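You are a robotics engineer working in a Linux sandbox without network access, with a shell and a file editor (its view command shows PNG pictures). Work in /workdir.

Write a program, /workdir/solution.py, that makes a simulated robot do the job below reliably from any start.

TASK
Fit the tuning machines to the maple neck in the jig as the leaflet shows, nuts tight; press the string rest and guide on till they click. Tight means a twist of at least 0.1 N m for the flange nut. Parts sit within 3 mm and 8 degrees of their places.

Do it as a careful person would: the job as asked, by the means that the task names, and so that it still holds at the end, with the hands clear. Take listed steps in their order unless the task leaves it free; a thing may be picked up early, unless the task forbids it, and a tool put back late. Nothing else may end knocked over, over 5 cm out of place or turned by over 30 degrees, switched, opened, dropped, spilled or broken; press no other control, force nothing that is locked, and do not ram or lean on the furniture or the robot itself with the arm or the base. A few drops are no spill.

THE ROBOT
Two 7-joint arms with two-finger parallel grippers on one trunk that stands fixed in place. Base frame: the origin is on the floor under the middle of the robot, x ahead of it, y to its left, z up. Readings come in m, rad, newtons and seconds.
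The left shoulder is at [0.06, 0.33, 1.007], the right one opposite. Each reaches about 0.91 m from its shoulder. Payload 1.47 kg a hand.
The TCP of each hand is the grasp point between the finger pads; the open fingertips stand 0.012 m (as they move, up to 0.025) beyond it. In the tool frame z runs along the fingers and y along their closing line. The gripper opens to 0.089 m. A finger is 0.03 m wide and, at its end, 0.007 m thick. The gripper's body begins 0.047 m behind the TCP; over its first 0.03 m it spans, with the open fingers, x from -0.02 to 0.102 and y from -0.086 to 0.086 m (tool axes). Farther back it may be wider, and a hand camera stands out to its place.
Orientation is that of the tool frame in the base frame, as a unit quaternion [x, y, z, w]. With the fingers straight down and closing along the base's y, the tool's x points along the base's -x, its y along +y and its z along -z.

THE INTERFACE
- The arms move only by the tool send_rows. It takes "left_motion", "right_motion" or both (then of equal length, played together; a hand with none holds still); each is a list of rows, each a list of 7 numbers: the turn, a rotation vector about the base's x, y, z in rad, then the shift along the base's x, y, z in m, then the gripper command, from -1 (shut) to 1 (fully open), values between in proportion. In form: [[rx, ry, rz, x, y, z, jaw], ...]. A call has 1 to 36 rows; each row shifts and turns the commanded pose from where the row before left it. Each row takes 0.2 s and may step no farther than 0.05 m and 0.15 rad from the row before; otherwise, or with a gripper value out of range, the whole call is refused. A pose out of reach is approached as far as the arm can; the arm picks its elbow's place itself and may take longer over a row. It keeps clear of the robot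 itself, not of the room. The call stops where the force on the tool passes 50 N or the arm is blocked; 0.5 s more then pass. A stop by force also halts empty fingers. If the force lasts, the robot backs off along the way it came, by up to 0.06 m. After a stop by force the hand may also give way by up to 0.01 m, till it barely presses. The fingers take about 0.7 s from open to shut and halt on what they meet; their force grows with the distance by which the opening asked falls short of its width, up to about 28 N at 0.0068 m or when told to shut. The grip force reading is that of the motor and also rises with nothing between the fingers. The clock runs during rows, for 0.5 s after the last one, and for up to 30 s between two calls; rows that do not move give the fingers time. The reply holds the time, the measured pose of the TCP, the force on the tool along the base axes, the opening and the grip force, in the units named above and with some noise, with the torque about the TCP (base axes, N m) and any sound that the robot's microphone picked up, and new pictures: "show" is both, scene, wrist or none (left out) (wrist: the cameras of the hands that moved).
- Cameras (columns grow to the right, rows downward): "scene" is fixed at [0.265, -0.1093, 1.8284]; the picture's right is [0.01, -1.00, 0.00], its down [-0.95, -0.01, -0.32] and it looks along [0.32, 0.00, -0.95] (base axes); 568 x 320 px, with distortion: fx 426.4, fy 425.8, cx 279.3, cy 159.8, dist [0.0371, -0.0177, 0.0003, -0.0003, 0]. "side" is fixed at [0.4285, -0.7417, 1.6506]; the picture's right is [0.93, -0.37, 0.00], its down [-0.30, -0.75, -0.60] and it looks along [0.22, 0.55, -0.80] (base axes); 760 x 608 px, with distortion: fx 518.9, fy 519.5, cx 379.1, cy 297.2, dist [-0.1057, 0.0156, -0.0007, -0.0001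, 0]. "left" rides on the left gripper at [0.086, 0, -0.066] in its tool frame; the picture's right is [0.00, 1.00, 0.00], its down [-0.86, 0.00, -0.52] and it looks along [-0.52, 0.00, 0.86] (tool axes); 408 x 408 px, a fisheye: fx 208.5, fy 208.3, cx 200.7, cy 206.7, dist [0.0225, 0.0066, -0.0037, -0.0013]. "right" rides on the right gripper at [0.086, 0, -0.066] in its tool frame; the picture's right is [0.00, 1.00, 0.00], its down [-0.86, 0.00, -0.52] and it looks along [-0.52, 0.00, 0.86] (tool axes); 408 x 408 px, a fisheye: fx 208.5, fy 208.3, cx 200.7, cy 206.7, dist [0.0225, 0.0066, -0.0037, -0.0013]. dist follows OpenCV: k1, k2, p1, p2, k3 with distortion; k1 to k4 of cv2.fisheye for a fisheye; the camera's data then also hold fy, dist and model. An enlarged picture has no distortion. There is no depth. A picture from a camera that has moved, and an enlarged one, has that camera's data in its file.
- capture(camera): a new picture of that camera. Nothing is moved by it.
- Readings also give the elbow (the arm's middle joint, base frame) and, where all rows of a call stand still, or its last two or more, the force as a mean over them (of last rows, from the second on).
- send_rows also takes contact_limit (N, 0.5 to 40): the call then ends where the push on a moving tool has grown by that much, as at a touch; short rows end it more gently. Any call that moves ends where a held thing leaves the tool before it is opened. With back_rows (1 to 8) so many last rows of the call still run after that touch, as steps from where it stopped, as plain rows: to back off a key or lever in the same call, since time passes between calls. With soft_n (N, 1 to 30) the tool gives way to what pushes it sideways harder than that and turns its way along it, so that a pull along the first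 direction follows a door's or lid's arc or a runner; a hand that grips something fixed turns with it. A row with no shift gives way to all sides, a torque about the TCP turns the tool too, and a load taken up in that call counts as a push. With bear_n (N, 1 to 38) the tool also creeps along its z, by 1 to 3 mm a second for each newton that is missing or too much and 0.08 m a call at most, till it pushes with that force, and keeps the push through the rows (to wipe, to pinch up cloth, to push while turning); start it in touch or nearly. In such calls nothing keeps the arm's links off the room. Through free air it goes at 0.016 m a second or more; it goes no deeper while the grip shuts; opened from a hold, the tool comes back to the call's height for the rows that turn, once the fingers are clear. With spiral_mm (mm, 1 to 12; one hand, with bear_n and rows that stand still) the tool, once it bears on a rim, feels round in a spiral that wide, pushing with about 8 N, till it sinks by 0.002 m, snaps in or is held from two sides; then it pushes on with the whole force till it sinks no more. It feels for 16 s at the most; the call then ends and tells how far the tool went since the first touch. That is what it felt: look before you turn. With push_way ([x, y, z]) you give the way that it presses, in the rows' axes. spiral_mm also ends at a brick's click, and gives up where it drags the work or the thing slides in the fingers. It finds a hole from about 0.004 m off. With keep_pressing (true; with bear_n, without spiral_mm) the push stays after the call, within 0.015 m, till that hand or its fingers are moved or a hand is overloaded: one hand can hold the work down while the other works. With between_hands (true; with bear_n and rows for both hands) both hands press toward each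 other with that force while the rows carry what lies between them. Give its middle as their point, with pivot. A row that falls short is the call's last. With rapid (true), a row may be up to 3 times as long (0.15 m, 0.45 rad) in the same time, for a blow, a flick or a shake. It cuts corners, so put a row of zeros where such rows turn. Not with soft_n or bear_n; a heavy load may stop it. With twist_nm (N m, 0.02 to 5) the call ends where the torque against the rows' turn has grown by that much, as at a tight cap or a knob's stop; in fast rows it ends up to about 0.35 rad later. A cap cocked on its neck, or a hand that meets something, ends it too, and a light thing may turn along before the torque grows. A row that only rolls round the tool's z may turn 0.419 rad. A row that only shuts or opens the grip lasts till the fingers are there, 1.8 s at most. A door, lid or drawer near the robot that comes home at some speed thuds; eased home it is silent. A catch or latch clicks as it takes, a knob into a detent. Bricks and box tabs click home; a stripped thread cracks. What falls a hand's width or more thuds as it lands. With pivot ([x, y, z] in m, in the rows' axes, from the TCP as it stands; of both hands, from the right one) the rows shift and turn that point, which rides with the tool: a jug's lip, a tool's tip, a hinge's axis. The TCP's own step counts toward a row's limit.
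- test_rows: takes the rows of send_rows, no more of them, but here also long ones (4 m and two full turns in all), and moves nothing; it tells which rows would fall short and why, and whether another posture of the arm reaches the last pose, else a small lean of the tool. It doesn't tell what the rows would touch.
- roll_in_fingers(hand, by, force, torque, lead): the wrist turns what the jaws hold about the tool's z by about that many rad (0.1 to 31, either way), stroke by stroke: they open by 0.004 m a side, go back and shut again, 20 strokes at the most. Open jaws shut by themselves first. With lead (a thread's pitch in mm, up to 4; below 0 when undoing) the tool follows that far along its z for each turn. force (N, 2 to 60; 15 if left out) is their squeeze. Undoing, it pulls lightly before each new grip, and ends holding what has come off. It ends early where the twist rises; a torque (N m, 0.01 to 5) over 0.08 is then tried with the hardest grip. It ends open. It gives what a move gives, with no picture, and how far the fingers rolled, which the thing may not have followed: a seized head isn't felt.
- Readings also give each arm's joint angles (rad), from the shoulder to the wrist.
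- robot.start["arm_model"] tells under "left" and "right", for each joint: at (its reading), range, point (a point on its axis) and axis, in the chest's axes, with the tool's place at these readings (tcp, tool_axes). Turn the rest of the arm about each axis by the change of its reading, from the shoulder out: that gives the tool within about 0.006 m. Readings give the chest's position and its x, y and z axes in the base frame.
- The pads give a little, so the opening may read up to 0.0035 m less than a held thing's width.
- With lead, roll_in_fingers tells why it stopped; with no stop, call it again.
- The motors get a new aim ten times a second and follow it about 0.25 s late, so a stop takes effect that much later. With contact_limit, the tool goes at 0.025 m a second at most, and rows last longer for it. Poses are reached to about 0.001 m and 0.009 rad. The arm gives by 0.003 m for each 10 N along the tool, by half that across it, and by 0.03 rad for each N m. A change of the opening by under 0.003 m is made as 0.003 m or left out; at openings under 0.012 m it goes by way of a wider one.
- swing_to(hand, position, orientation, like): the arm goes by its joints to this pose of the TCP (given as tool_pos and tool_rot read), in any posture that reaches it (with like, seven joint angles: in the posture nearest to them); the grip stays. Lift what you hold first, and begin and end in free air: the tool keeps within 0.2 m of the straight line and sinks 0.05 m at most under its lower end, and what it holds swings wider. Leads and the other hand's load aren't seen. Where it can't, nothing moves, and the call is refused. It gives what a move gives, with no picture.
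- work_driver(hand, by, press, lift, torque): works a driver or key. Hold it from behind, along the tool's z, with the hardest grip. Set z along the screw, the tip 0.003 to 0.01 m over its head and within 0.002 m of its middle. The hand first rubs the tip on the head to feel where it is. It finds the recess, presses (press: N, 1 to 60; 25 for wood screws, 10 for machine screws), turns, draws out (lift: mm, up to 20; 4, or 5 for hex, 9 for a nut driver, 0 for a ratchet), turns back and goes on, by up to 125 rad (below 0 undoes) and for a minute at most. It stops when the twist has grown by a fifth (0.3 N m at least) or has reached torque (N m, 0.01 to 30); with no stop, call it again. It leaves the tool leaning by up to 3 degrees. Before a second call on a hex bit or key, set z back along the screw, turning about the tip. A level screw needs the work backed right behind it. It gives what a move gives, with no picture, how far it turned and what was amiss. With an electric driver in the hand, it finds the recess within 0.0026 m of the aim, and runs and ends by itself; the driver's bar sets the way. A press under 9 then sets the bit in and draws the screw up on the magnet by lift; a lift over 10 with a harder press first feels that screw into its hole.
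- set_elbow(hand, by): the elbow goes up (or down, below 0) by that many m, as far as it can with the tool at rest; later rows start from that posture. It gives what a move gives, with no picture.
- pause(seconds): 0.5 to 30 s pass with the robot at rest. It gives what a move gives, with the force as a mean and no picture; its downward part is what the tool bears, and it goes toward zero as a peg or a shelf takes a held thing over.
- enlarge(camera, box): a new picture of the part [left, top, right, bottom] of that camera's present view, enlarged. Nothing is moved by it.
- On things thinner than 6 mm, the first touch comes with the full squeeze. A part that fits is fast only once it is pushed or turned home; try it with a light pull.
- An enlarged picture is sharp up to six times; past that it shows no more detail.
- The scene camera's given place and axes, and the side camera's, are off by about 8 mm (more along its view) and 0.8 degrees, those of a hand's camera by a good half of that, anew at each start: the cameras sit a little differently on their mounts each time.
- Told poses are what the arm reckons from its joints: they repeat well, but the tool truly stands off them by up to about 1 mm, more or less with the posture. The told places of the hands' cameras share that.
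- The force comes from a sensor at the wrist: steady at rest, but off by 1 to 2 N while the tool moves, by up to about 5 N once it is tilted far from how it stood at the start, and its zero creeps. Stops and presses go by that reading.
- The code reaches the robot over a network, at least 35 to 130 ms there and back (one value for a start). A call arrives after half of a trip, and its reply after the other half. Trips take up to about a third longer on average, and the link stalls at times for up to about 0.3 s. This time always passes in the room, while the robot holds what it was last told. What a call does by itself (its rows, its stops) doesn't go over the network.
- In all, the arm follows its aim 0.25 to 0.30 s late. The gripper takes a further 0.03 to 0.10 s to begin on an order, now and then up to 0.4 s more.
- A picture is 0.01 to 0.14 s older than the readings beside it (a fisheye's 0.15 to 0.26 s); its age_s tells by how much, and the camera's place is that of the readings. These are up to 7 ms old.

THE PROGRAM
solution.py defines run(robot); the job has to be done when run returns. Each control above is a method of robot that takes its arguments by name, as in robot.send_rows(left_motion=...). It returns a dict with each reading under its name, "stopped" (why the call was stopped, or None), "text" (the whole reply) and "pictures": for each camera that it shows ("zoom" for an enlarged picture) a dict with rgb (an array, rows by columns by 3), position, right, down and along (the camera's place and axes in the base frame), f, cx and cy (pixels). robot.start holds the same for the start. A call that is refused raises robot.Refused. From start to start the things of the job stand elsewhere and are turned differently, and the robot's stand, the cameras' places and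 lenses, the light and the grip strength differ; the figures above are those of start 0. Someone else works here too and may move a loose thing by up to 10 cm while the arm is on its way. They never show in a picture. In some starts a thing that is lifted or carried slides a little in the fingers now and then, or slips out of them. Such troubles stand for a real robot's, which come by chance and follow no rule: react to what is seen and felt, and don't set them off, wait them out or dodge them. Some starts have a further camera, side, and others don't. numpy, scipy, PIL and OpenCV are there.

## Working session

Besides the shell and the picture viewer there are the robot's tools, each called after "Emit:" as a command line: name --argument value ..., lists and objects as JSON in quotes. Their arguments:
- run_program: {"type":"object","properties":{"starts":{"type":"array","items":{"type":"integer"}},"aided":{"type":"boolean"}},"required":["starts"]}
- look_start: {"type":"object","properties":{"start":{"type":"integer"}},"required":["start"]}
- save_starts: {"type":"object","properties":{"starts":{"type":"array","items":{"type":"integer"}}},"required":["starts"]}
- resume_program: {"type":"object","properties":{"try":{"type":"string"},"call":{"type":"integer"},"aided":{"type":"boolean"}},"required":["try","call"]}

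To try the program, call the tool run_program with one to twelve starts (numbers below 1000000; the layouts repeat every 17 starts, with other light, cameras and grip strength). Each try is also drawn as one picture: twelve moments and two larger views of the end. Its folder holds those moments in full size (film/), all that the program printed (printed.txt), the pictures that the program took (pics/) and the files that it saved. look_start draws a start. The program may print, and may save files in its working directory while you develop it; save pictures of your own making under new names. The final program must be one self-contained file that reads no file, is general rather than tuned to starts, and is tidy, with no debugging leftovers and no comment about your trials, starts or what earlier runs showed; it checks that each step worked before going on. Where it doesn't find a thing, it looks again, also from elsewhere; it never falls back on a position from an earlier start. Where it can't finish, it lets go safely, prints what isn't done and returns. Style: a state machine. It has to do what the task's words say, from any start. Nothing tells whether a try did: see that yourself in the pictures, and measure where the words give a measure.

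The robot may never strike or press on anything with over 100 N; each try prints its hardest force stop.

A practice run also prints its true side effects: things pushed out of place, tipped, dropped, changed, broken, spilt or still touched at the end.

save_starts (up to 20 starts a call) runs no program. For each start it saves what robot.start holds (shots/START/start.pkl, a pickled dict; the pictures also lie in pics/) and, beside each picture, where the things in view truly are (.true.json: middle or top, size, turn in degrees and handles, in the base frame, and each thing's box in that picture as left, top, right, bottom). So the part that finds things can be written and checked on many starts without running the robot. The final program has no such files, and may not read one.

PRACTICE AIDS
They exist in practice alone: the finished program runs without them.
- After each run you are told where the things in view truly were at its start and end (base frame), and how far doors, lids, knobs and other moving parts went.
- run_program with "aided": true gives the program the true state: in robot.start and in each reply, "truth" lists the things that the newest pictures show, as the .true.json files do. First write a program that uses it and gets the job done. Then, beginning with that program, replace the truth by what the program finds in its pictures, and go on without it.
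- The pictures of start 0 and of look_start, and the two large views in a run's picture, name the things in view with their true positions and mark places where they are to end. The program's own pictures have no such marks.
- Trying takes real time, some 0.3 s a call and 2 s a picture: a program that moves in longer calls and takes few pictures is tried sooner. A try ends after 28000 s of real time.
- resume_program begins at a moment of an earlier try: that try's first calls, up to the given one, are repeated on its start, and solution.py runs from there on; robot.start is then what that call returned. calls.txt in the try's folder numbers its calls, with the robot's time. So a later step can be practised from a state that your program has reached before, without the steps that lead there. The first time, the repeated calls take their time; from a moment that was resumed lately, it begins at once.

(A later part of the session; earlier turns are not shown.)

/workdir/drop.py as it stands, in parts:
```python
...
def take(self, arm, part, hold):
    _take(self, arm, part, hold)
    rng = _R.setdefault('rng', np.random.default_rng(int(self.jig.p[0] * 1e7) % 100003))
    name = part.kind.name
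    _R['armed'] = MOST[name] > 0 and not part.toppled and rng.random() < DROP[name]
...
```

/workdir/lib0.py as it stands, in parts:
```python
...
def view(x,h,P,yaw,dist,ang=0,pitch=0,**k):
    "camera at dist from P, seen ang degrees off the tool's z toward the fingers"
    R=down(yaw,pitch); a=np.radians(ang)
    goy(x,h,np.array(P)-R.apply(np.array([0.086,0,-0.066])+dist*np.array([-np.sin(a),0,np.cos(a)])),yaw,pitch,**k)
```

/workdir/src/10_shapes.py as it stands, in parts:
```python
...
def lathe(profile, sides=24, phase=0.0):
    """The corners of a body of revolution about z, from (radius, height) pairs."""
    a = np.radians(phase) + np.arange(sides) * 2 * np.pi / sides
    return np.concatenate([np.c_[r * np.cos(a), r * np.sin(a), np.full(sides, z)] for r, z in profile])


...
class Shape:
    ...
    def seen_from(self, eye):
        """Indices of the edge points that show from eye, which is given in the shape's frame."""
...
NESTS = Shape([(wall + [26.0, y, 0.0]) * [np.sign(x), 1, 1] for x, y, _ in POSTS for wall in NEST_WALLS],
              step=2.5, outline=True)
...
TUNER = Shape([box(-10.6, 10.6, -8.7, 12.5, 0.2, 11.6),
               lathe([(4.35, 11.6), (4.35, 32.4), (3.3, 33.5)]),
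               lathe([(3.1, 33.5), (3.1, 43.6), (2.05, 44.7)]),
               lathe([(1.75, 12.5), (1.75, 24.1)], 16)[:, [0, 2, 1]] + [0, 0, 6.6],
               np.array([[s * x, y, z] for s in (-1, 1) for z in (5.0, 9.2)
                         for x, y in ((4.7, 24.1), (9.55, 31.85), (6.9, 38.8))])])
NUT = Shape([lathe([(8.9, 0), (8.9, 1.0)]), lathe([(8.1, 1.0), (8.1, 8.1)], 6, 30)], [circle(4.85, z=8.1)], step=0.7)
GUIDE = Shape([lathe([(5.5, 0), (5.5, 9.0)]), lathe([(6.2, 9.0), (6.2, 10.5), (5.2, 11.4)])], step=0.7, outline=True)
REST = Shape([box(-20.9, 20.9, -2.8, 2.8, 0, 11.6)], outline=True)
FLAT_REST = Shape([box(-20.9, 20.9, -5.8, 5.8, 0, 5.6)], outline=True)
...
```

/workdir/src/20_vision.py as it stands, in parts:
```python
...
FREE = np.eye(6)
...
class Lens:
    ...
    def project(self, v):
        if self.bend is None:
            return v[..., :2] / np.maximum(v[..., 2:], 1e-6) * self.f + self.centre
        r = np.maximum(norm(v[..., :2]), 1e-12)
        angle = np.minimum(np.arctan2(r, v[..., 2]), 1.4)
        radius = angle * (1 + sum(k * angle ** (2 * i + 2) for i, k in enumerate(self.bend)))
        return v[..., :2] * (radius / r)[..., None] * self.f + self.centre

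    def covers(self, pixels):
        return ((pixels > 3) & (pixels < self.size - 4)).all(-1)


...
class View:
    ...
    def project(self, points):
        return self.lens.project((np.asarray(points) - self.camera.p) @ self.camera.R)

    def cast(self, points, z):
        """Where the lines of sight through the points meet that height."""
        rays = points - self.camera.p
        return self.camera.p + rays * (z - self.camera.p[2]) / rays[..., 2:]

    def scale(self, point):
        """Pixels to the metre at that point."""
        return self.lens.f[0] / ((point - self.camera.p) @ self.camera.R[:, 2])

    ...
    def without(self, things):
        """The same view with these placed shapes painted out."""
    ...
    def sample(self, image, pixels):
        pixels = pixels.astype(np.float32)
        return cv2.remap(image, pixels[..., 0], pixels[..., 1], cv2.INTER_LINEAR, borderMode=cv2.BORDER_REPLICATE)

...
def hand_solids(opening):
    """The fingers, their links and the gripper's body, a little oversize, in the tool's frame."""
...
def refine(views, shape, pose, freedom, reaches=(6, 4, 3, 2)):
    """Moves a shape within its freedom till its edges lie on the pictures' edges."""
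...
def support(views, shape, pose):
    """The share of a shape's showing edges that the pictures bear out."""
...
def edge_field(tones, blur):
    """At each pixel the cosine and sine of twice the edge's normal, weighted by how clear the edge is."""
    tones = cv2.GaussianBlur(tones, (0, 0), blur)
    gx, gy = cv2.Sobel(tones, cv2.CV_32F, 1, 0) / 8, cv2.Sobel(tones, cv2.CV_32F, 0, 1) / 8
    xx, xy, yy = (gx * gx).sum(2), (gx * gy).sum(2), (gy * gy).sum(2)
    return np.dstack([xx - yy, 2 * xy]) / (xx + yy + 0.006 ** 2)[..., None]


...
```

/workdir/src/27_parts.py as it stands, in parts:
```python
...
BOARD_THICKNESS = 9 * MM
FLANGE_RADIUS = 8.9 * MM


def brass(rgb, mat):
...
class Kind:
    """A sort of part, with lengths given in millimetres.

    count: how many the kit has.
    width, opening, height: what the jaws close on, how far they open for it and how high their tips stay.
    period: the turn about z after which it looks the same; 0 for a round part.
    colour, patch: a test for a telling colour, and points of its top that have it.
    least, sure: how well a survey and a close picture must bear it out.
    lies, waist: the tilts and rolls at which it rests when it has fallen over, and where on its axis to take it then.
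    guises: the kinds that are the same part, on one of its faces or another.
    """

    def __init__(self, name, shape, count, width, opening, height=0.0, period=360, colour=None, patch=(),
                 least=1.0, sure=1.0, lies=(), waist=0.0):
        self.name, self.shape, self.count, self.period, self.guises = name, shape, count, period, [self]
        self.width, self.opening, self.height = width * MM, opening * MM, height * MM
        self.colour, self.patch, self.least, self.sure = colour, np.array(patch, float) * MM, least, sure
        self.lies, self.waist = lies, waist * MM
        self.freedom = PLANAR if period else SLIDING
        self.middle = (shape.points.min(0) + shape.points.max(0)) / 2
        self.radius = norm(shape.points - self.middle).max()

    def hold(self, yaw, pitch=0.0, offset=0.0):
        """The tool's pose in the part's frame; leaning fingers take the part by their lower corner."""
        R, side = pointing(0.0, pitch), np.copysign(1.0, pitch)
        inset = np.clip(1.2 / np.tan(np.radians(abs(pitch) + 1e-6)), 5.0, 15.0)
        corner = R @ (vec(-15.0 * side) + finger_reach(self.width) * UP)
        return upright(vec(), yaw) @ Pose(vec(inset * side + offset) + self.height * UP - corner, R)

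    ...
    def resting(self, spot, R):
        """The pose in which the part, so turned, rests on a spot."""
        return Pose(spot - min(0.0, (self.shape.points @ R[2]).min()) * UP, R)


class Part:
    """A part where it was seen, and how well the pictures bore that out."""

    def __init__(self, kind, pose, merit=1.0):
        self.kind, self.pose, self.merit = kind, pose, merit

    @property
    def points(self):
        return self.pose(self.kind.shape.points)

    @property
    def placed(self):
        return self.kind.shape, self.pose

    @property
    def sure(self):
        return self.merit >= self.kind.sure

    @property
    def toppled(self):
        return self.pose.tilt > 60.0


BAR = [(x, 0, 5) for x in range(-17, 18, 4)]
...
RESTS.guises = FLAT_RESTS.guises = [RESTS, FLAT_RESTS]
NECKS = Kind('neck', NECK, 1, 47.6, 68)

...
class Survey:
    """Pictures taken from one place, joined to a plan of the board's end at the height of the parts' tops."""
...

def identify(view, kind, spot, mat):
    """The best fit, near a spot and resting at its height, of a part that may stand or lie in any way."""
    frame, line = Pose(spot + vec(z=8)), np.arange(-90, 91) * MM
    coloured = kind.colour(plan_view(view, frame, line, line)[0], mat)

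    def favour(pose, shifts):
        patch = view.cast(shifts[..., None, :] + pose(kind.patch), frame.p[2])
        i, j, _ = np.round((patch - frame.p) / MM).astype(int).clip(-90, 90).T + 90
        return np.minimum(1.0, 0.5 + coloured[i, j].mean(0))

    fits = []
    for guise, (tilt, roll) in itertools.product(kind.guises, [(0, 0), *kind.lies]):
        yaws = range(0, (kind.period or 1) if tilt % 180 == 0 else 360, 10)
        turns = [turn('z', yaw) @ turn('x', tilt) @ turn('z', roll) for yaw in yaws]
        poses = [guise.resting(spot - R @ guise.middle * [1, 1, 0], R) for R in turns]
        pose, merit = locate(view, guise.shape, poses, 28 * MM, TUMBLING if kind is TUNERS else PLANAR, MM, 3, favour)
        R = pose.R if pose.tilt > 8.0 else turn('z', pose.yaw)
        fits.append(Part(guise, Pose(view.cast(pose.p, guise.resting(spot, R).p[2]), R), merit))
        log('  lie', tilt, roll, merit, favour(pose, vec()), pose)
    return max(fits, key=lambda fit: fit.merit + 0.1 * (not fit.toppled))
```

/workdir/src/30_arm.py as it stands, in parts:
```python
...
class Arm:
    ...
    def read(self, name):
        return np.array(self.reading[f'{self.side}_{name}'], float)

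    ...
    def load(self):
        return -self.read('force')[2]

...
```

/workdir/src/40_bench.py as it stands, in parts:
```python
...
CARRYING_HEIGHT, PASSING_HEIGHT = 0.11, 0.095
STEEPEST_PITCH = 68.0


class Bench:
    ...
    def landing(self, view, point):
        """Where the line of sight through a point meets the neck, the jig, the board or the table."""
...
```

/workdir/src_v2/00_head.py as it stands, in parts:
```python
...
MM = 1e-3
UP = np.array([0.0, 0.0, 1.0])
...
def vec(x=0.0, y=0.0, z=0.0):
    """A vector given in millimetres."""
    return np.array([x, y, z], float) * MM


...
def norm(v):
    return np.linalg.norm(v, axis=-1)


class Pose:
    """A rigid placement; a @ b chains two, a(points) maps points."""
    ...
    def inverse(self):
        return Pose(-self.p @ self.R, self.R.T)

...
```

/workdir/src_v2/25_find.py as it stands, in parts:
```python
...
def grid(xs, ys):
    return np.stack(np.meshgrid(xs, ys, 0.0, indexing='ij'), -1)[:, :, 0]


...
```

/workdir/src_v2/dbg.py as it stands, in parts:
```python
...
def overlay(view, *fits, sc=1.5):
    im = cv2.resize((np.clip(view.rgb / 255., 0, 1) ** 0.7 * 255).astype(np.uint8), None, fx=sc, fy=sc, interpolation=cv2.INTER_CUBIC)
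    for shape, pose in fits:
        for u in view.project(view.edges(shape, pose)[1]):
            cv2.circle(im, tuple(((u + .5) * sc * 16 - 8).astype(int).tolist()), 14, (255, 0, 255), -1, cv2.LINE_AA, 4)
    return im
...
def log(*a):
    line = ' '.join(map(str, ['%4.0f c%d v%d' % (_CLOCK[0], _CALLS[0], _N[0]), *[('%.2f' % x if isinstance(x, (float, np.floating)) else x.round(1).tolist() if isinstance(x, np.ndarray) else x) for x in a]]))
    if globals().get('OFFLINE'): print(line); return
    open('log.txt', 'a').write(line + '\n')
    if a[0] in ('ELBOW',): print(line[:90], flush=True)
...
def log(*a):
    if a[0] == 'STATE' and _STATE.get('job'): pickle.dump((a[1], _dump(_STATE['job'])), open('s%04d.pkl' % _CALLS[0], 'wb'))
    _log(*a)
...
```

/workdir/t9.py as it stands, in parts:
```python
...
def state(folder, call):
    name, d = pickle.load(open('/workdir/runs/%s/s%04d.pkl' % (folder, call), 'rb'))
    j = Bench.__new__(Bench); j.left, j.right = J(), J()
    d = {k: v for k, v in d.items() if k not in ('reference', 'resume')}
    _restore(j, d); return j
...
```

```bash
cd /workdir; cat src/dbg.py drop.py ev.py t9.py lib.py res.sh mont.py; nproc; free -g; df -h . | tail -1; ls runs | tail -5
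```

```text
# ---- development aids (not part of the final program)
import pickle, time
from PIL import Image
np.set_printoptions(precision=4, suppress=True, linewidth=170)
Pose.__repr__ = lambda s: '<%s yaw %.1f tilt %.1f>' % ((s.p * 1e3).round(1).tolist(), wrap(s.yaw), s.tilt)
_N = [0]
_view_init = View.__init__
def _vi(s, data, tcp, mount, opening):
    _view_init(s, data, tcp, mount, opening)
    if not globals().get('OFFLINE'):
        _N[0] += 1; s.n = _N[0]
        pickle.dump(({k: v for k, v in data.items() if k != 'rgb'}, tcp, mount.p, mount.R, opening), open('v%03d.pkl' % s.n, 'wb'))
        Image.fromarray(data['rgb']).save('v%03d.jpg' % s.n, quality=97, subsampling=0)
View.__init__ = _vi
def load(run, n, start='*'):
    import glob
    f = glob.glob('/workdir/runs/%03d_start%s/v%03d.pkl' % (run, start, n))[0]
    data, tcp, p, R, o = pickle.load(open(f, 'rb')); data['rgb'] = np.array(Image.open(f[:-4] + '.jpg'))
    v = View(data, tcp, Pose(p, R), o); v.n = n
    return v
def overlay(view, *fits, sc=1.5):
    im = cv2.resize((np.clip(view.rgb / 255., 0, 1) ** 0.7 * 255).astype(np.uint8), None, fx=sc, fy=sc, interpolation=cv2.INTER_CUBIC)
    for shape, pose in fits:
        for u in view.project(view.edges(shape, pose)[1]):
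            cv2.circle(im, tuple(((u + .5) * sc * 16 - 8).astype(int).tolist()), 14, (255, 0, 255), -1, cv2.LINE_AA, 4)
    return im
def show(view, *fits):
    Image.fromarray(overlay(view, *fits)).save('o%03d.jpg' % view.n, quality=90)
def rep(a, t=''):
    r = a.reading
    extra = [l for l in r['text'].split('\n') if not l.startswith(('left', 'right', 'chest', 'clock'))]
    print(t, 't%.0f' % r['clock'], a.pose.__repr__().split(' tilt')[0], 'F', a.read('force').tolist(), 'T', a.read('wrist_torque').tolist(), 'w %.1f' % (a.opening * 1e3), a.read('gripper_force'), '|'.join(extra)[:TEXT], flush=True)
TEXT = 60
def resumed(robot):
    if 'left' not in robot.start['pictures'] or 'right' not in robot.start['pictures']:
        robot.start['pictures'] = {k: robot.capture(camera=k)['pictures'][k] for k in ('left', 'right')}

_CLOCK = [0.0]
_CALLS = [0]
def log(*a):
    line = ' '.join(map(str, ['%4.0f c%d v%d' % (_CLOCK[0], _CALLS[0], _N[0]), *[('%.2f' % x if isinstance(x, (float, np.floating)) else x.round(1).tolist() if isinstance(x, np.ndarray) else x) for x in a]]))
    if globals().get('OFFLINE'): print(line); return
    open('log.txt', 'a').write(line + '\n')
    if a[0] in ('ELBOW',): print(line[:90], flush=True)
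class _Robot:
    def __init__(s, r): s._r = r; s.start = r.start; s.Refused = r.Refused
    def __getattr__(s, name):
        def call(**k):
            r = getattr(s._r, name)(**k); _CALLS[0] += 1; _CLOCK[0] = r.get('clock', _CLOCK[0])
            if r.get('left_elbow', [0, 0])[1] > 0.41 and _CALLS[0] > 8: log('ELBOW', r['left_elbow'])
            if r.get('heard'): log('heard', r['heard'])
            if r.get('stopped') and not any(x in k for x in ('contact_limit', 'twist_nm', 'spiral_mm')): log('stopped', r['stopped'])
            elif r.get('stopped') and ' 50' in r['stopped']: log('stopped', r['stopped'])
            if 'truth' in r and r.get('pictures'): open('truth.txt', 'a').write('%d %s\n' % (_CALLS[0], [(t['name'][:6], t['centre'], t['yaw'], t['tilt']) for t in r['truth']]))
            return r
        return call
_STATE = {}
_job_init = Job.__init__
_KINDS = [TUNERS, NUTS, RESTS, FLAT_RESTS, GUIDES, NECKS]
def _dump(job):
    def conv(v):
        if isinstance(v, Pose): return ('P', v.p, v.R)
        if isinstance(v, Kind): return ('K', _KINDS.index(v))
        if isinstance(v, Part): return ('T', conv(v.kind), conv(v.pose), id(v))
        if isinstance(v, View): return ('W', v.n)
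        if isinstance(v, (list, tuple)): return ('L', [conv(x) for x in v])
        if callable(v): return ('M', v.__name__)
        return ('V', v)
    return {**{k: conv(v) for k, v in vars(job).items() if not isinstance(v, Arm) and k != 'troubles'},
            **{(a.side, k): conv(getattr(a, k)) for a in (job.left, job.right) for k in ('mount', 'aim', 'jaw', 'held')}}
def _restore(job, d, views={}):
    parts = {}
    def back(v):
        if v[0] == 'P': return Pose(v[1], v[2])
        if v[0] == 'K': return _KINDS[v[1]]
        if v[0] == 'T': return parts.setdefault(v[3], Part(back(v[1]), back(v[2])))
        if v[0] == 'L': return [back(x) for x in v[1]]
        if v[0] == 'M': return getattr(job, v[1])
        if v[0] == 'W':
            import io
            (data, tcp, p, R, o), jpg = pickle.loads(views[v[1]][0]), views[v[1]][1]
            data['rgb'] = np.array(Image.open(io.BytesIO(jpg)))
            return View(data, tcp, Pose(p, R), o)
        return v[1]
    for k, v in d.items():
        setattr(getattr(job, k[0]), k[1], back(v)) if isinstance(k, tuple) else setattr(job, k, back(v))
_log = log
def log(*a):
    if a[0] == 'STATE' and _STATE.get('job'): pickle.dump((a[1], _dump(_STATE['job'])), open('s%04d.pkl' % _CALLS[0], 'wb'))
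    _log(*a)
RESUME = None
def run(robot):
    robot = _Robot(robot)
    if RESUME:
        import base64
        resumed(robot)
    job = _STATE['job'] = Job(robot)
    if RESUME:
        name, d, views = pickle.loads(base64.b64decode(RESUME[1])); _restore(job, d, views); _CALLS[0] += RESUME[0]
        job.run(getattr(job, name))
    else:
        job.run(job.find_work)


# ---- development only: deliberate drops, and only some nuts tightened
DROP = {'tuner': 0.25, 'nut': 0.25, 'string rest': 0.35, 'string guide': 0.6}
MOST = {'tuner': 2, 'nut': 2, 'string rest': 1, 'string guide': 1}
TIGHTEN = 1
_R = {}
_take = Bench.take
def take(self, arm, part, hold):
    _take(self, arm, part, hold)
    rng = _R.setdefault('rng', np.random.default_rng(int(self.jig.p[0] * 1e7) % 100003))
    name = part.kind.name
    _R['armed'] = MOST[name] > 0 and not part.toppled and rng.random() < DROP[name]
Bench.take = take
_travel = Arm.travel
def travel(self, goal, height):
    if not (self.held and _R.get('armed') and norm(goal.p - self.aim.p) > 0.06):
        return _travel(self, goal, height)
    if self.held[0] is FLAT_RESTS and _R['rng'].random() < 0.5:
        return _travel(self, goal, height)
    _R['armed'] = False
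    MOST[self.held[0].name] -= 1
    first, last = (pose.raised(max(0.0, height - pose.p[2])) for pose in (self.aim, goal))
    poses = []
    for g in first, righted(first), righted(last), last:
        poses += self.path(poses[-1] if poses else self.aim, g)
    k = int(_R['rng'].integers(2, len(poses) + 1))
    if k > 30:
        self.send(poses[:k - 20]); poses, k = poses[k - 20:], 20
    path = [self.aim] + poses[:k + 3]
    kind, self.held = self.held[0], None
    wide = 2 * (kind.width + 0.008) / FULL_OPENING - 1
    rows = [[*rotvec(b.R @ a.R.T).tolist(), *(b.p - a.p).tolist(), -1.0 if i < k - 1 else wide] for i, (a, b) in enumerate(zip(path, path[1:]))]
    self.call('send_rows', **{f'{self.side}_motion': rows + [[0, 0, 0, 0, 0, 0, wide]] * 2})
    self.aim, self.jaw = self.pose, wide
    log('DROPPED', kind.name, _STATE['job'].board.inverse() @ path[min(k, len(path) - 1)])
    raise Trouble(f'dropped the {kind.name}')
Arm.travel = travel
_tighten = Job.tighten_nut
def tighten_nut(self):
    if len(self.loose_nuts) <= 6 - TIGHTEN:
        self.loose_nuts, self.reference = [], self.overview()
        return self.take_rest
    return _tighten(self)
Job.tighten_nut = tighten_nut
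import sys, ast, re
# ev.py folder [from] [to]: recovery events beside the truth of strays
f = '/workdir/runs/' + sys.argv[1]; lo = int(sys.argv[2]) if len(sys.argv) > 2 else 0; hi = int(sys.argv[3]) if len(sys.argv) > 3 else 99999
truth = {}
try:
    for l in open(f + '/truth.txt'):
        n, r = l.split(' ', 1); truth[int(n)] = ast.literal_eval(r)
except FileNotFoundError: pass
board = next((t[1] for r in truth.values() for t in r if t[0] == 'neck k'), None)
def b(c): return [round((c[0] - board[0]) * 1e3), round((c[1] - board[1]) * 1e3), round((c[2] - .759) * 1e3)]
for l in open(f + '/log.txt'):
    c = int(l.split()[1][1:])
    if not lo <= c <= hi or re.search(r'STATE|  lie|  seated|nests|weight|inspect.*0\.[5-9]. <|fetch|ELBOW|held .* 0\.[4-9]|post or|down \[', l): continue
    l = l.rstrip()[:150]
    if 'look down' in l and c in truth:
        m = ast.literal_eval(re.search(r'<(\[.*?\])', l).group(1))
        near = [(b(t[1]), t[2], t[3]) for t in truth[c] if t[0][:3] in ('tun', 'fla', 'bon', 'str') and sum((u - v) ** 2 for u, v in zip(b(t[1])[:2], m)) < 35 ** 2]
        l += ' || ' + str(near)
    print(l)
from lib import *
import pickle
class J: pass
def state(folder, call):
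    name, d = pickle.load(open('/workdir/runs/%s/s%04d.pkl' % (folder, call), 'rb'))
    j = Bench.__new__(Bench); j.left, j.right = J(), J()
    d = {k: v for k, v in d.items() if k not in ('reference', 'resume')}
    _restore(j, d); return j
from lib import _restore
if __name__ == '__main__':
    j = state('037_start69', 1251)
    sv = Survey([load(37, n) for n in range(137, 141)], j.board); j.mat = sv.hue
    known = [p.placed for p in j.loose + j.fitted]
    for a, b in (76, 141), (77, 142):
        print([(s, (j.board.inverse()(j.landing(load(37, b), p)) * 1e3).round().tolist()) for s, p in changes(load(37, a), load(37, b), j.board, known)])
    ims = []
    for n, spot in (143, (80, 79, 41)), (144, (69, 158, 41)), (145, (86, 118, 41)), (146, (31, 30, 41)), (146, (55, 2, 52)):
        view = load(37, n).without(known); spot = j.board(vec(*spot))
        seen = identify(view, RESTS, j.landing(view, spot), j.mat)
        print(n, seen.merit, seen.kind is RESTS, j.board.inverse() @ seen.pose)
        ims.append(overlay(view, seen.placed, sc=1))
    Image.fromarray(np.hstack(ims[1:])).save('pics/a.png')
import glob
OFFLINE=True
exec(''.join(open(f).read() for f in sorted(glob.glob('/workdir/src/[0-8]*.py'))+['/workdir/src/dbg.py']))
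#!/bin/bash
# res.sh runfolder call [extra.py] : build a development solution that resumes there
python3 - $1 $2 <<'PY'
import sys,pickle,base64
f='/workdir/runs/'+sys.argv[1]; c=int(sys.argv[2])
name,d=pickle.load(open(f+'/s%04d.pkl'%c,'rb'))
views={v[1]:(open(f+'/v%03d.pkl'%v[1],'rb').read(),open(f+'/v%03d.jpg'%v[1],'rb').read()) for v in d['reference'][1]}
open('/tmp/resume.py','w').write("RESUME=(%d,'%s')\n"%(c,base64.b64encode(pickle.dumps((name,d,views))).decode()))
print(name)
PY
./mk.sh /tmp/resume.py $3
import sys
from PIL import Image
# mont.py out cols scale files...
out,cols,sc=sys.argv[1],int(sys.argv[2]),float(sys.argv[3]); ims=[Image.open(f).convert('RGB') for f in sys.argv[4:]]
ims=[i.resize((int(i.width*sc),int(i.height*sc)),Image.LANCZOS) for i in ims]
w=max(i.width for i in ims);h=max(i.height for i in ims)
W=Image.new('RGB',(w*cols,h*((len(ims)+cols-1)//cols)))
for k,i in enumerate(ims): W.paste(i,((k%cols)*w,(k//cols)*h))
W.save(out)
2
               total        used        free      shared  buff/cache   available
Mem:               3           0           3           0           0           3
Swap:              0           0           0
/dev/vda        252G  4.1G   78G   5% /
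038_start94
038_start95
038_start96
038_start97
038_start98
```

View /workdir/start0/pics/000_scene.png

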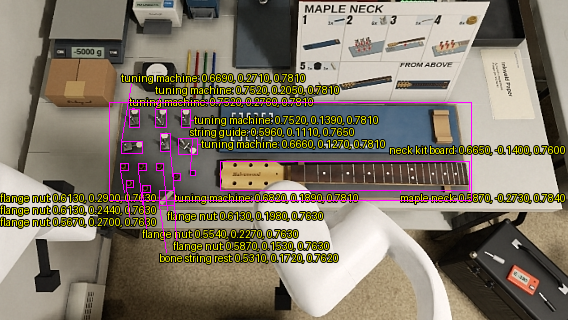

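```bash
cd /workdir/runs; grep -H "slipped out\|has shifted" 03[4-8]*/log.txt | awk '{print $1,$2,$3,$4,$5,$6,$7,$8,$9,$10}' | sed 's/log.txt://' | head -60; grep -h "left the tool" 03[4-8]*/log.txt | head -3; ls 034_start69 | grep -v "^[vos][0-9]"; sed -n 1,5p 034_start69/calls.txt
```

```text
034_start69/ 208 c119 v37 TROUBLE the tuner has shifted in
034_start69/ 676 c368 v107 TROUBLE what the left hand held
034_start75/1535 c756 v132 TROUBLE what the left hand held has
034_start76/ 280 c154 v49 TROUBLE what the left hand held
037_start69/ 737 c383 v118 TROUBLE the nut has slipped out
037_start69/2169 c1250 v136 TROUBLE the string rest has slipped out
037_start69/2215 c1276 v146 TROUBLE the string rest has slipped out
038_start101/ 138 c68 v24 TROUBLE the tuner has slipped out
038_start101/ 476 c238 v80 TROUBLE the tuner has shifted in
038_start86/ 320 c150 v53 TROUBLE the tuner has slipped out
038_start87/ 225 c117 v40 TROUBLE the tuner has slipped out
038_start89/ 234 c113 v45 TROUBLE the tuner has shifted in
038_start89/2134 c962 v316 TROUBLE the string rest has slipped out
038_start89/2312 c1051 v330 TROUBLE the string rest has slipped out
038_start95/ 291 c139 v52 TROUBLE the tuner has slipped out
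038_start97/ 216 c113 v40 TROUBLE the tuner has slipped out
 676 c368 v107 stopped stopped in row 8 (left hand): the held thing left the tool; the commanded pose is now the measured one
1535 c756 v132 stopped stopped in row 7 (left hand): the held thing left the tool; the commanded pose is now the measured one
 280 c154 v49 stopped stopped in row 5 (left hand): the held thing left the tool; the commanded pose is now the measured one
calls.txt
film
film.png
log.txt
pics
printed.txt
solution.py
truth.txt
1 0.1 s capture
2 0.2 s capture
3 3.1 s send_rows
4 4.1 s set_elbow
5 6.3 s send_rows
```

```bash
cd /workdir/runs; for s in 101 86 87 95 97; do echo == $s; grep -n -B5 -A1 "TROUBLE the tuner has slipped out" 038_start$s/log.txt | cut -c1-170; done; cd ..; python3 ev.py 038_start101 60 110 | head -12;  python3 ev.py 038_start95 135 175 | head; python3 ev.py 038_start97 110 150 | head
```

```text
== 101
11- 121 c59 v24 fetch tuner effort 0.45 least 0.21
12- 134 c66 v24 take tuner width 8.90 winding 1.72 lean 0.00 miss [-0.2, 0.2, 0.1]
13- 136 c67 v24 weight 0.10
14- 136 c67 v24 STATE seat_tuner
15- 138 c68 v24 stopped stopped in row 6 (left hand): the held thing left the tool; the commanded pose is now the measured one
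16: 138 c68 v24 TROUBLE the tuner has slipped out of the fingers
17- 138 c68 v24 STATE recover
== 86
91- 308 c144 v53 fetch tuner effort 0.55 least 0.32
92- 316 c148 v53 take tuner width 8.80 winding 14.59 lean 0.00 miss [-0.4, -0.2, -0.2]
93- 318 c149 v53 weight 0.30
94- 318 c149 v53 STATE seat_tuner
95- 320 c150 v53 stopped stopped in row 12 (left hand): the held thing left the tool; the commanded pose is now the measured one
96: 320 c150 v53 TROUBLE the tuner has slipped out of the fingers
97- 320 c150 v53 STATE recover
== 87
40- 214 c111 v40 fetch tuner effort 0.61 least 0.35
41- 222 c115 v40 take tuner width 8.80 winding 0.36 lean 0.00 miss [-0.2, -0.1, -0.3]
42- 224 c116 v40 weight 0.40
43- 224 c116 v40 STATE seat_tuner
44- 225 c117 v40 stopped stopped in row 5 (left hand): the held thing left the tool; the commanded pose is now the measured one
45: 225 c117 v40 TROUBLE the tuner has slipped out of the fingers
46- 225 c117 v40 STATE recover
== 95
68- 275 c133 v52 fetch tuner effort 5.20 least 4.26
69- 286 c137 v52 take tuner width 8.90 winding -93.61 lean 16.00 miss [-0.5, 0.3, -0.3]
70- 287 c138 v52 weight 0.40
71- 287 c138 v52 STATE seat_tuner
72- 291 c139 v52 stopped stopped in row 13 (left hand): the held thing left the tool; the commanded pose is now the measured one
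73: 291 c139 v52 TROUBLE the tuner has slipped out of the fingers
74- 291 c139 v52 STATE recover
== 97
38- 201 c105 v40 fetch tuner effort 0.96 least 0.37
39- 213 c111 v40 take tuner width 8.60 winding 60.19 lean 0.00 miss [0.2, -0.4, -0.2]
40- 215 c112 v40 weight 0.60
41- 215 c112 v40 STATE seat_tuner
42- 216 c113 v40 stopped stopped in row 5 (left hand): the held thing left the tool; the commanded pose is now the measured one
43: 216 c113 v40 TROUBLE the tuner has slipped out of the fingers
44- 216 c113 v40 STATE recover
 134 c66 v24 take tuner width 8.90 winding 1.72 lean 0.00 miss [-0.2, 0.2, 0.1]
 138 c68 v24 stopped stopped in row 6 (left hand): the held thing left the tool; the commanded pose is now the measured one
 138 c68 v24 TROUBLE the tuner has slipped out of the fingers
 144 c76 v29 survey [5, 6, 1, 0, 3]
 156 c81 v32 hunt [(126, [62.0, 220.0, 0.0]), (31, [96.0, 205.0, 0.0]), (26, [55.0, 188.0, 0.0]), (8, [62.0, 249.0, 0.0]), (3, [-130.0, 50.0, 0.0]), (
 161 c83 v33 look down tuner 0.60 <[63.9, 234.8, 12.5] yaw -110.0 tilt 97.4> || [([70, 209, 11], 129.0, 90)]
 178 c89 v34 take tuner width 8.90 winding -13.49 lean 0.00 miss [-0.1, 0.2, 0.4]
 205 c108 v41 survey [5, 6, 1, 0, 3]
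 286 c137 v52 take tuner width 8.90 winding -93.61 lean 16.00 miss [-0.5, 0.3, -0.3]
 291 c139 v52 stopped stopped in row 13 (left hand): the held thing left the tool; the commanded pose is now the measured one
 291 c139 v52 TROUBLE the tuner has slipped out of the fingers
 296 c147 v57 survey [4, 6, 0, 1, 1]
 310 c152 v60 hunt [(145, [80.0, 212.0, 0.0]), (129, [82.0, 171.0, 15.0]), (88, [52.0, 190.0, 0.0]), (44, [4.0, 351.0, 0.0]), (23, [79.0, 116.0, 15.0]
 315 c154 v61 look down tuner 0.39 <[77.2, 185.3, 10.0] yaw 4.6 tilt 96.4> || [([63, 181, 14], -27.0, 108)]
 322 c156 v62 look down tuner 0.33 <[82.0, 139.7, 15.0] yaw 1.3 tilt 0.0> || [([71, 117, 22], 48.0, 112)]
 329 c158 v63 look down tuner 0.34 <[38.1, 189.3, 16.9] yaw -70.2 tilt 8.3> || [([63, 181, 14], -27.0, 108), ([26, 212, 6], -85.0, 0)]
 342 c160 v64 look down tuner 0.40 <[79.6, 201.6, 29.6] yaw -162.8 tilt 103.9> || [([63, 181, 14], -27.0, 108)]
 349 c162 v65 look down tuner 0.41 <[75.6, 201.6, 26.6] yaw -161.1 tilt 92.8> || [([63, 181, 14], -27.0, 108)]
 213 c111 v40 take tuner width 8.60 winding 60.19 lean 0.00 miss [0.2, -0.4, -0.2]
 216 c113 v40 stopped stopped in row 5 (left hand): the held thing left the tool; the commanded pose is now the measured one
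 216 c113 v40 TROUBLE the tuner has slipped out of the fingers
 224 c121 v45 survey [3, 6, 0, 1, 3]
 237 c126 v48 hunt [(137, [84.0, 286.0, 0.0]), (52, [64.0, 259.0, 0.0]), (41, [149.0, 54.0, -9.0]), (36, [74.0, -22.0, 15.0]), (34, [105.0, 254.0, 0.0
 241 c128 v49 look down tuner 0.53 <[82.6, 287.8, 13.5] yaw -127.7 tilt 104.0> || [([81, 262, 8], 53.0, 104)]
 268 c138 v50 take tuner width 8.60 winding 68.96 lean 0.00 miss [0.0, -0.1, -0.6]
 291 c148 v52 spiral [0.1, -0.9, -0.1] [-0.3, 0.6, 0.5] : it sank and bears again, or is held from
```

```bash
cd /workdir; python3 mont.py pics/a.png 4 0.6 runs/038_start94/v041.jpg runs/038_start97/v067.jpg runs/038_start98/v099.jpg runs/038_start100/v074.jpg runs/038_start86/v062.jpg runs/038_start95/v061.jpg runs/038_start91/v177.jpg runs/038_start85/v041.jpg; python3 -c "
from lib import *
import time
print([len(s.points) for s in (TUNER,NUT,GUIDE,REST,NESTS)])
v=load(38,41,94); print(v.rgb.shape, v.lens.f)
t=time.time()
for i in range(100): TUNER.seen_from(np.array([.1,.05,.2]))
print((time.time()-t)*10,'ms')
"
```

```text
[1554, 404, 648, 240, 1272]
(408, 408, 3) [396.3 396.3]
1.054236888885498 ms
```

View /workdir/pics/a.png

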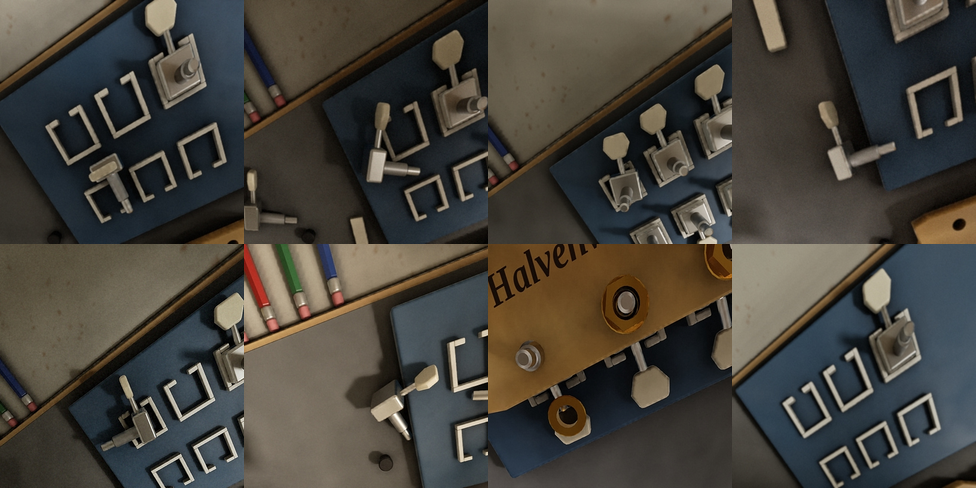

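```bash
cd /workdir; cp -r src src_v3; python3 - <<'PY'
import re
p='src/27_parts.py'; s=open(p).read()

# Kind
s=s.replace('''    lies, waist: the tilts and rolls at which it rests when it has fallen over, and where on its axis to take it then.
''','''    waists: points along an axis, across which it can be taken however it lies.
''')
s=s.replace('''                 least=1.0, sure=1.0, lies=(), waist=0.0):''','''                 least=1.0, sure=1.0, waists=()):''')
s=s.replace('''        self.lies, self.waist = lies, waist * MM
''','''        self.waists = np.array(waists, float) * MM
''')
s=s.replace('''        return Pose(spot - min(0.0, (self.shape.points @ R[2]).min()) * UP, R)

''','''        return Pose(spot - min(0.0, (self.shape.points @ R[2]).min()) * UP, R)

    def attitudes(self):
        """The ways in which the part can be turned, in steps that suit its size."""
        step = 15 if self.radius > 15 * MM else 20
        for tilt in range(0, 181 if len(self.guises) == 1 else 61, 15):
            count = max(1, round(360 * np.sin(np.radians(tilt)) / step))
            for yaw, roll in itertools.product(np.arange(count) * 360 / count, range(0, self.period or 1, step)):
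                yield Rotation.from_euler('ZXZ', (yaw, tilt, roll), degrees=True).as_matrix()

    def righting(self, hold):
        """The pitch that brings the part, so held, nearest to upright with the hand off the ground; the tilt left then."""
        pitches = np.arange(-16, STEEPEST_PITCH + 1, 2)
        ups = np.c_[np.sin(np.radians(pitches)), 0 * pitches, -np.cos(np.radians(pitches))].T
        hand, part = np.concatenate(hand_solids(self.opening)), hold.inverse()(np.concatenate(self.shape.solids))
        tilts = np.degrees(np.arccos(np.clip(hold.R[2] @ ups / norm(hold.R[2, ::2]), -1.0, 1.0)))
        tilts[(hand @ ups).min(0) < (part @ ups).min(0) - MM] = 180.0
        return pitches[tilts.argmin()], tilts.min()

''')
s=s.replace('''FLANGE_RADIUS = 8.9 * MM
''','''FLANGE_RADIUS = 8.9 * MM
STEEPEST_PITCH = 68
''')
s=s.replace('''    """A part where it was seen, and how well the pictures bore that out."""

    def __init__(self, kind, pose, merit=1.0):
        self.kind, self.pose, self.merit = kind, pose, merit
''','''    """A part where it was seen, and how well the pictures bore that out; a stray does not stand on the mat."""

    def __init__(self, kind, pose, merit=1.0, stray=False):
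        self.kind, self.pose, self.merit, self.stray = kind, pose, merit, stray

    @property
    def middle(self):
        return self.pose(self.kind.middle)
''')
s=s.replace('''    @property
    def toppled(self):
        return self.pose.tilt > 60.0

''','')
a=s.index("BAR = ["); b=s.index("NECKS = Kind")
s=s[:a]+'''BAR = [(x, 0, 4) for x in range(-17, 18, 4)]
TUNERS = Kind('tuner', TUNER, 6, 8.7, 18, 13.0, 360, pale, [(x, y, 8) for x in (-4, 4) for y in (28, 35)], 0.5, 0.42,
              [(0, 0, z) for z in (17, 22, 28, 38)])
NUTS = Kind('nut', NUT, 6, 13.9, 23, 2.3, 60, brass, lathe([(6.2, 7)], 12), 0.28, 0.6, [(0, 0, 4), (0, 0, 6)])
GUIDES = Kind('string guide', GUIDE, 1, 12.5, 22, 2.3, 0, dark, lathe([(4, 9)], 8), 0.3, 0.65, [(0, 0, 5), (0, 0, 9)])
RESTS = Kind('string rest', REST, 1, 6.1, 18, 7.0, 180, pale, BAR, 0.6, 0.5, [(x, 0, 8) for x in (0, -14, 14)])
FLAT_RESTS = Kind('string rest', FLAT_REST, 1, 42.0, 52, 2.0, 180, pale, BAR, 0.6, 0.5)
CROSSWISE_RESTS = Kind('string rest', FLAT_REST, 1, 8.7, 22, waists=[(x, 0, 3.5) for x in (0, -14, 14)])
RESTS.guises = FLAT_RESTS.guises = [RESTS, FLAT_RESTS, CROSSWISE_RESTS]
'''+s[b:]
a=s.index("def identify(")
s=s[:a]+'''@functools.lru_cache(None)
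def silhouette(kind, direction):
    """Some of the edge points, from the part's middle, and of the tangents that show from far off in that direction."""
    shown = kind.shape.seen_from(kind.middle + 0.2 * np.array(direction) / norm(direction))
    shown = shown[::len(shown) // 80 + 1]
    return kind.shape.points[shown] - kind.middle, kind.shape.tangents[shown]


class Sight:
    """A picture's edges and a kind's colour, laid out level round a spot with a cell to the millimetre."""

    def __init__(self, view, kind, spot, mat):
        self.view, self.spot, line = view, spot, np.arange(-125, 126) * MM
        pixels = view.project(spot + grid(line, line))
        tones, valid = view.sample(view.tones, pixels), view.lens.covers(pixels)
        self.field = (edge_field(tones, 1.2) @ np.complex64([1, 1j]) * valid).ravel()
        self.colour = np.float32(kind.colour(255 * (tones ** 2 - 0.01), mat) * valid).ravel()
        self.ray = (view.camera.p - spot) / norm(view.camera.p - spot)
        self.stride, self.centre = np.array([len(line), 1]), len(self.colour) // 2

    def cells(self, points):
        return np.round((self.view.cast(points, self.spot[2]) - self.spot)[:, :2] / MM).astype(int) @ self.stride

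    def match(self, kind, R, middles):
        """How well the edges of a part so turned match with its middle in each of these cells, and how well its colour."""
        points, tangents = silhouette(kind, tuple(np.round(7 * self.ray @ R)))
        tangents = tangents @ R.T
        along = (tangents - tangents[:, 2:] * self.ray / self.ray[2]) @ np.complex64([1, 1j, 0])
        edges = self.field.take(self.centre + middles[:, None] + self.cells(self.spot + points @ R.T), mode='clip')
        return (edges @ np.complex64((along / (abs(along) + 1e-9)) ** 2)).real / len(points), self.tinted(kind, R, middles)

    def tinted(self, kind, R, middles):
        patch = self.cells(self.spot + (kind.patch - kind.middle) @ R.T)
        return self.colour.take(self.centre + middles[:, None] + patch, mode='clip').mean(1)


def identify(views, kind, spot, levels, mat):
    """The best fit, near a spot, of a part that may stand or lie in any way with its lowest point at one of the levels."""
    sights = [Sight(view, kind, spot + kind.middle[2] * UP, mat) for view in views]
    line = np.arange(-SEARCH_RADIUS, SEARCH_RADIUS + MM, 2.5 * MM)
    feet = np.array([[spot[0] + x, spot[1] + y, z] for x in line for y in line for z in levels
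                     if np.hypot(x, y) <= SEARCH_RADIUS])
    cells = functools.lru_cache(None)(lambda height: [sight.cells(feet + height * MM * UP) for sight in sights])
    trials = []
    for guise in kind.guises[:2]:
        for R in guise.attitudes():
            height = round(guise.resting(vec(), R)(guise.middle)[2] / MM)
            edges, tint = np.mean([sight.match(guise, R, at) for sight, at in zip(sights, cells(height))], 0)
            merits = edges * np.minimum(1.0, 0.5 + tint)
            trials.append(Part(guise, Pose(feet[merits.argmax()] + height * MM * UP - R @ guise.middle, R), merits.max()))
    trials.sort(key=lambda trial: -trial.merit)
    fits, reaches = [], np.ceil(np.array([3.5, 2.5, 1.7, 1.2, 0.8]) * MM * views[0].scale(spot))
    for trial in trials[:24]:
        guise, pose = trial.kind, refine(views, trial.kind.shape, trial.pose, FREE, reaches)
        tint = np.mean([sight.tinted(guise, pose.R, sight.cells(pose([guise.middle]))) for sight in sights])
        fits.append(Part(guise, pose, support(views, guise.shape, pose) * min(1.0, 0.5 + tint), stray=True))
        log('  trial', trial.merit, fits[-1].merit, tint, pose)
    return max(fits, key=lambda fit: fit.merit)

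'''
s=s.replace("STEEPEST_PITCH = 68\n","STEEPEST_PITCH = 68\nSEARCH_RADIUS = 35 * MM\n")
open(p,'w').write(s)
PY
cat > t11.py <<'PY'
from lib import *
import time,sys
import lib
from t9 import state
import glob,os,re
def call_of(folder,n):
    c=max(int(l.split()[1][1:]) for l in open('/workdir/runs/%s/log.txt'%folder) if 'STATE' in l and int(l.split()[2][1:])<n)
    return c
ims=[]
for st,n in (94,41),(97,67),(98,99),(100,74),(86,62),(95,61),(85,41),(89,43):
    f='038_start%d'%st; j=state(f,call_of(f,n)); v=load(38,n,st)
    mat=Survey([load(38,k,st) for k in range(20,24)],j.board).hue
    ray=v.camera.R@np.r_[(v.lens.size/2-v.lens.centre)/v.lens.f,1]
    spot=j.landing(v,v.camera.p+ray*0.1)
    v=v.without([p.placed for p in j.fitted])
    t=time.time(); lib.log=lambda *a:None
    s=identify([v],TUNERS,spot,j.board.p[2]+np.array([0,8,15,20])*MM,mat)
    print(st,n,round(s.merit,2),j.board.inverse()@s.pose,round(time.time()-t,1))
    ims.append(overlay(v,s.placed,sc=0.7))
Image.fromarray(np.vstack([np.hstack(ims[:4]),np.hstack(ims[4:])])).save('pics/a.png')
PY
python3 t11.py 2>&1 | grep -v trial
```

```text
94 41 0.43 <[82.9, 134.9, 53.9] yaw 88.7 tilt 164.6> 5.6
97 67 0.63 <[76.1, 173.7, 29.3] yaw -124.9 tilt 103.0> 5.3
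98 99 0.7 <[79.6, 138.2, 35.7] yaw -104.6 tilt 171.8> 5.2
100 74 0.53 <[17.8, 212.1, 9.7] yaw -90.9 tilt 71.9> 4.4
86 62 0.39 <[79.9, 138.8, 36.7] yaw -87.6 tilt 175.9> 2.8
95 61 0.31 <[44.5, 193.9, 10.3] yaw -80.2 tilt 121.2> 3.0
85 41 0.46 <[78.0, 103.7, 32.5] yaw 90.3 tilt 169.5> 3.2
89 43 0.64 <[5.2, 312.0, 12.0] yaw -73.4 tilt 104.6> 2.9
```

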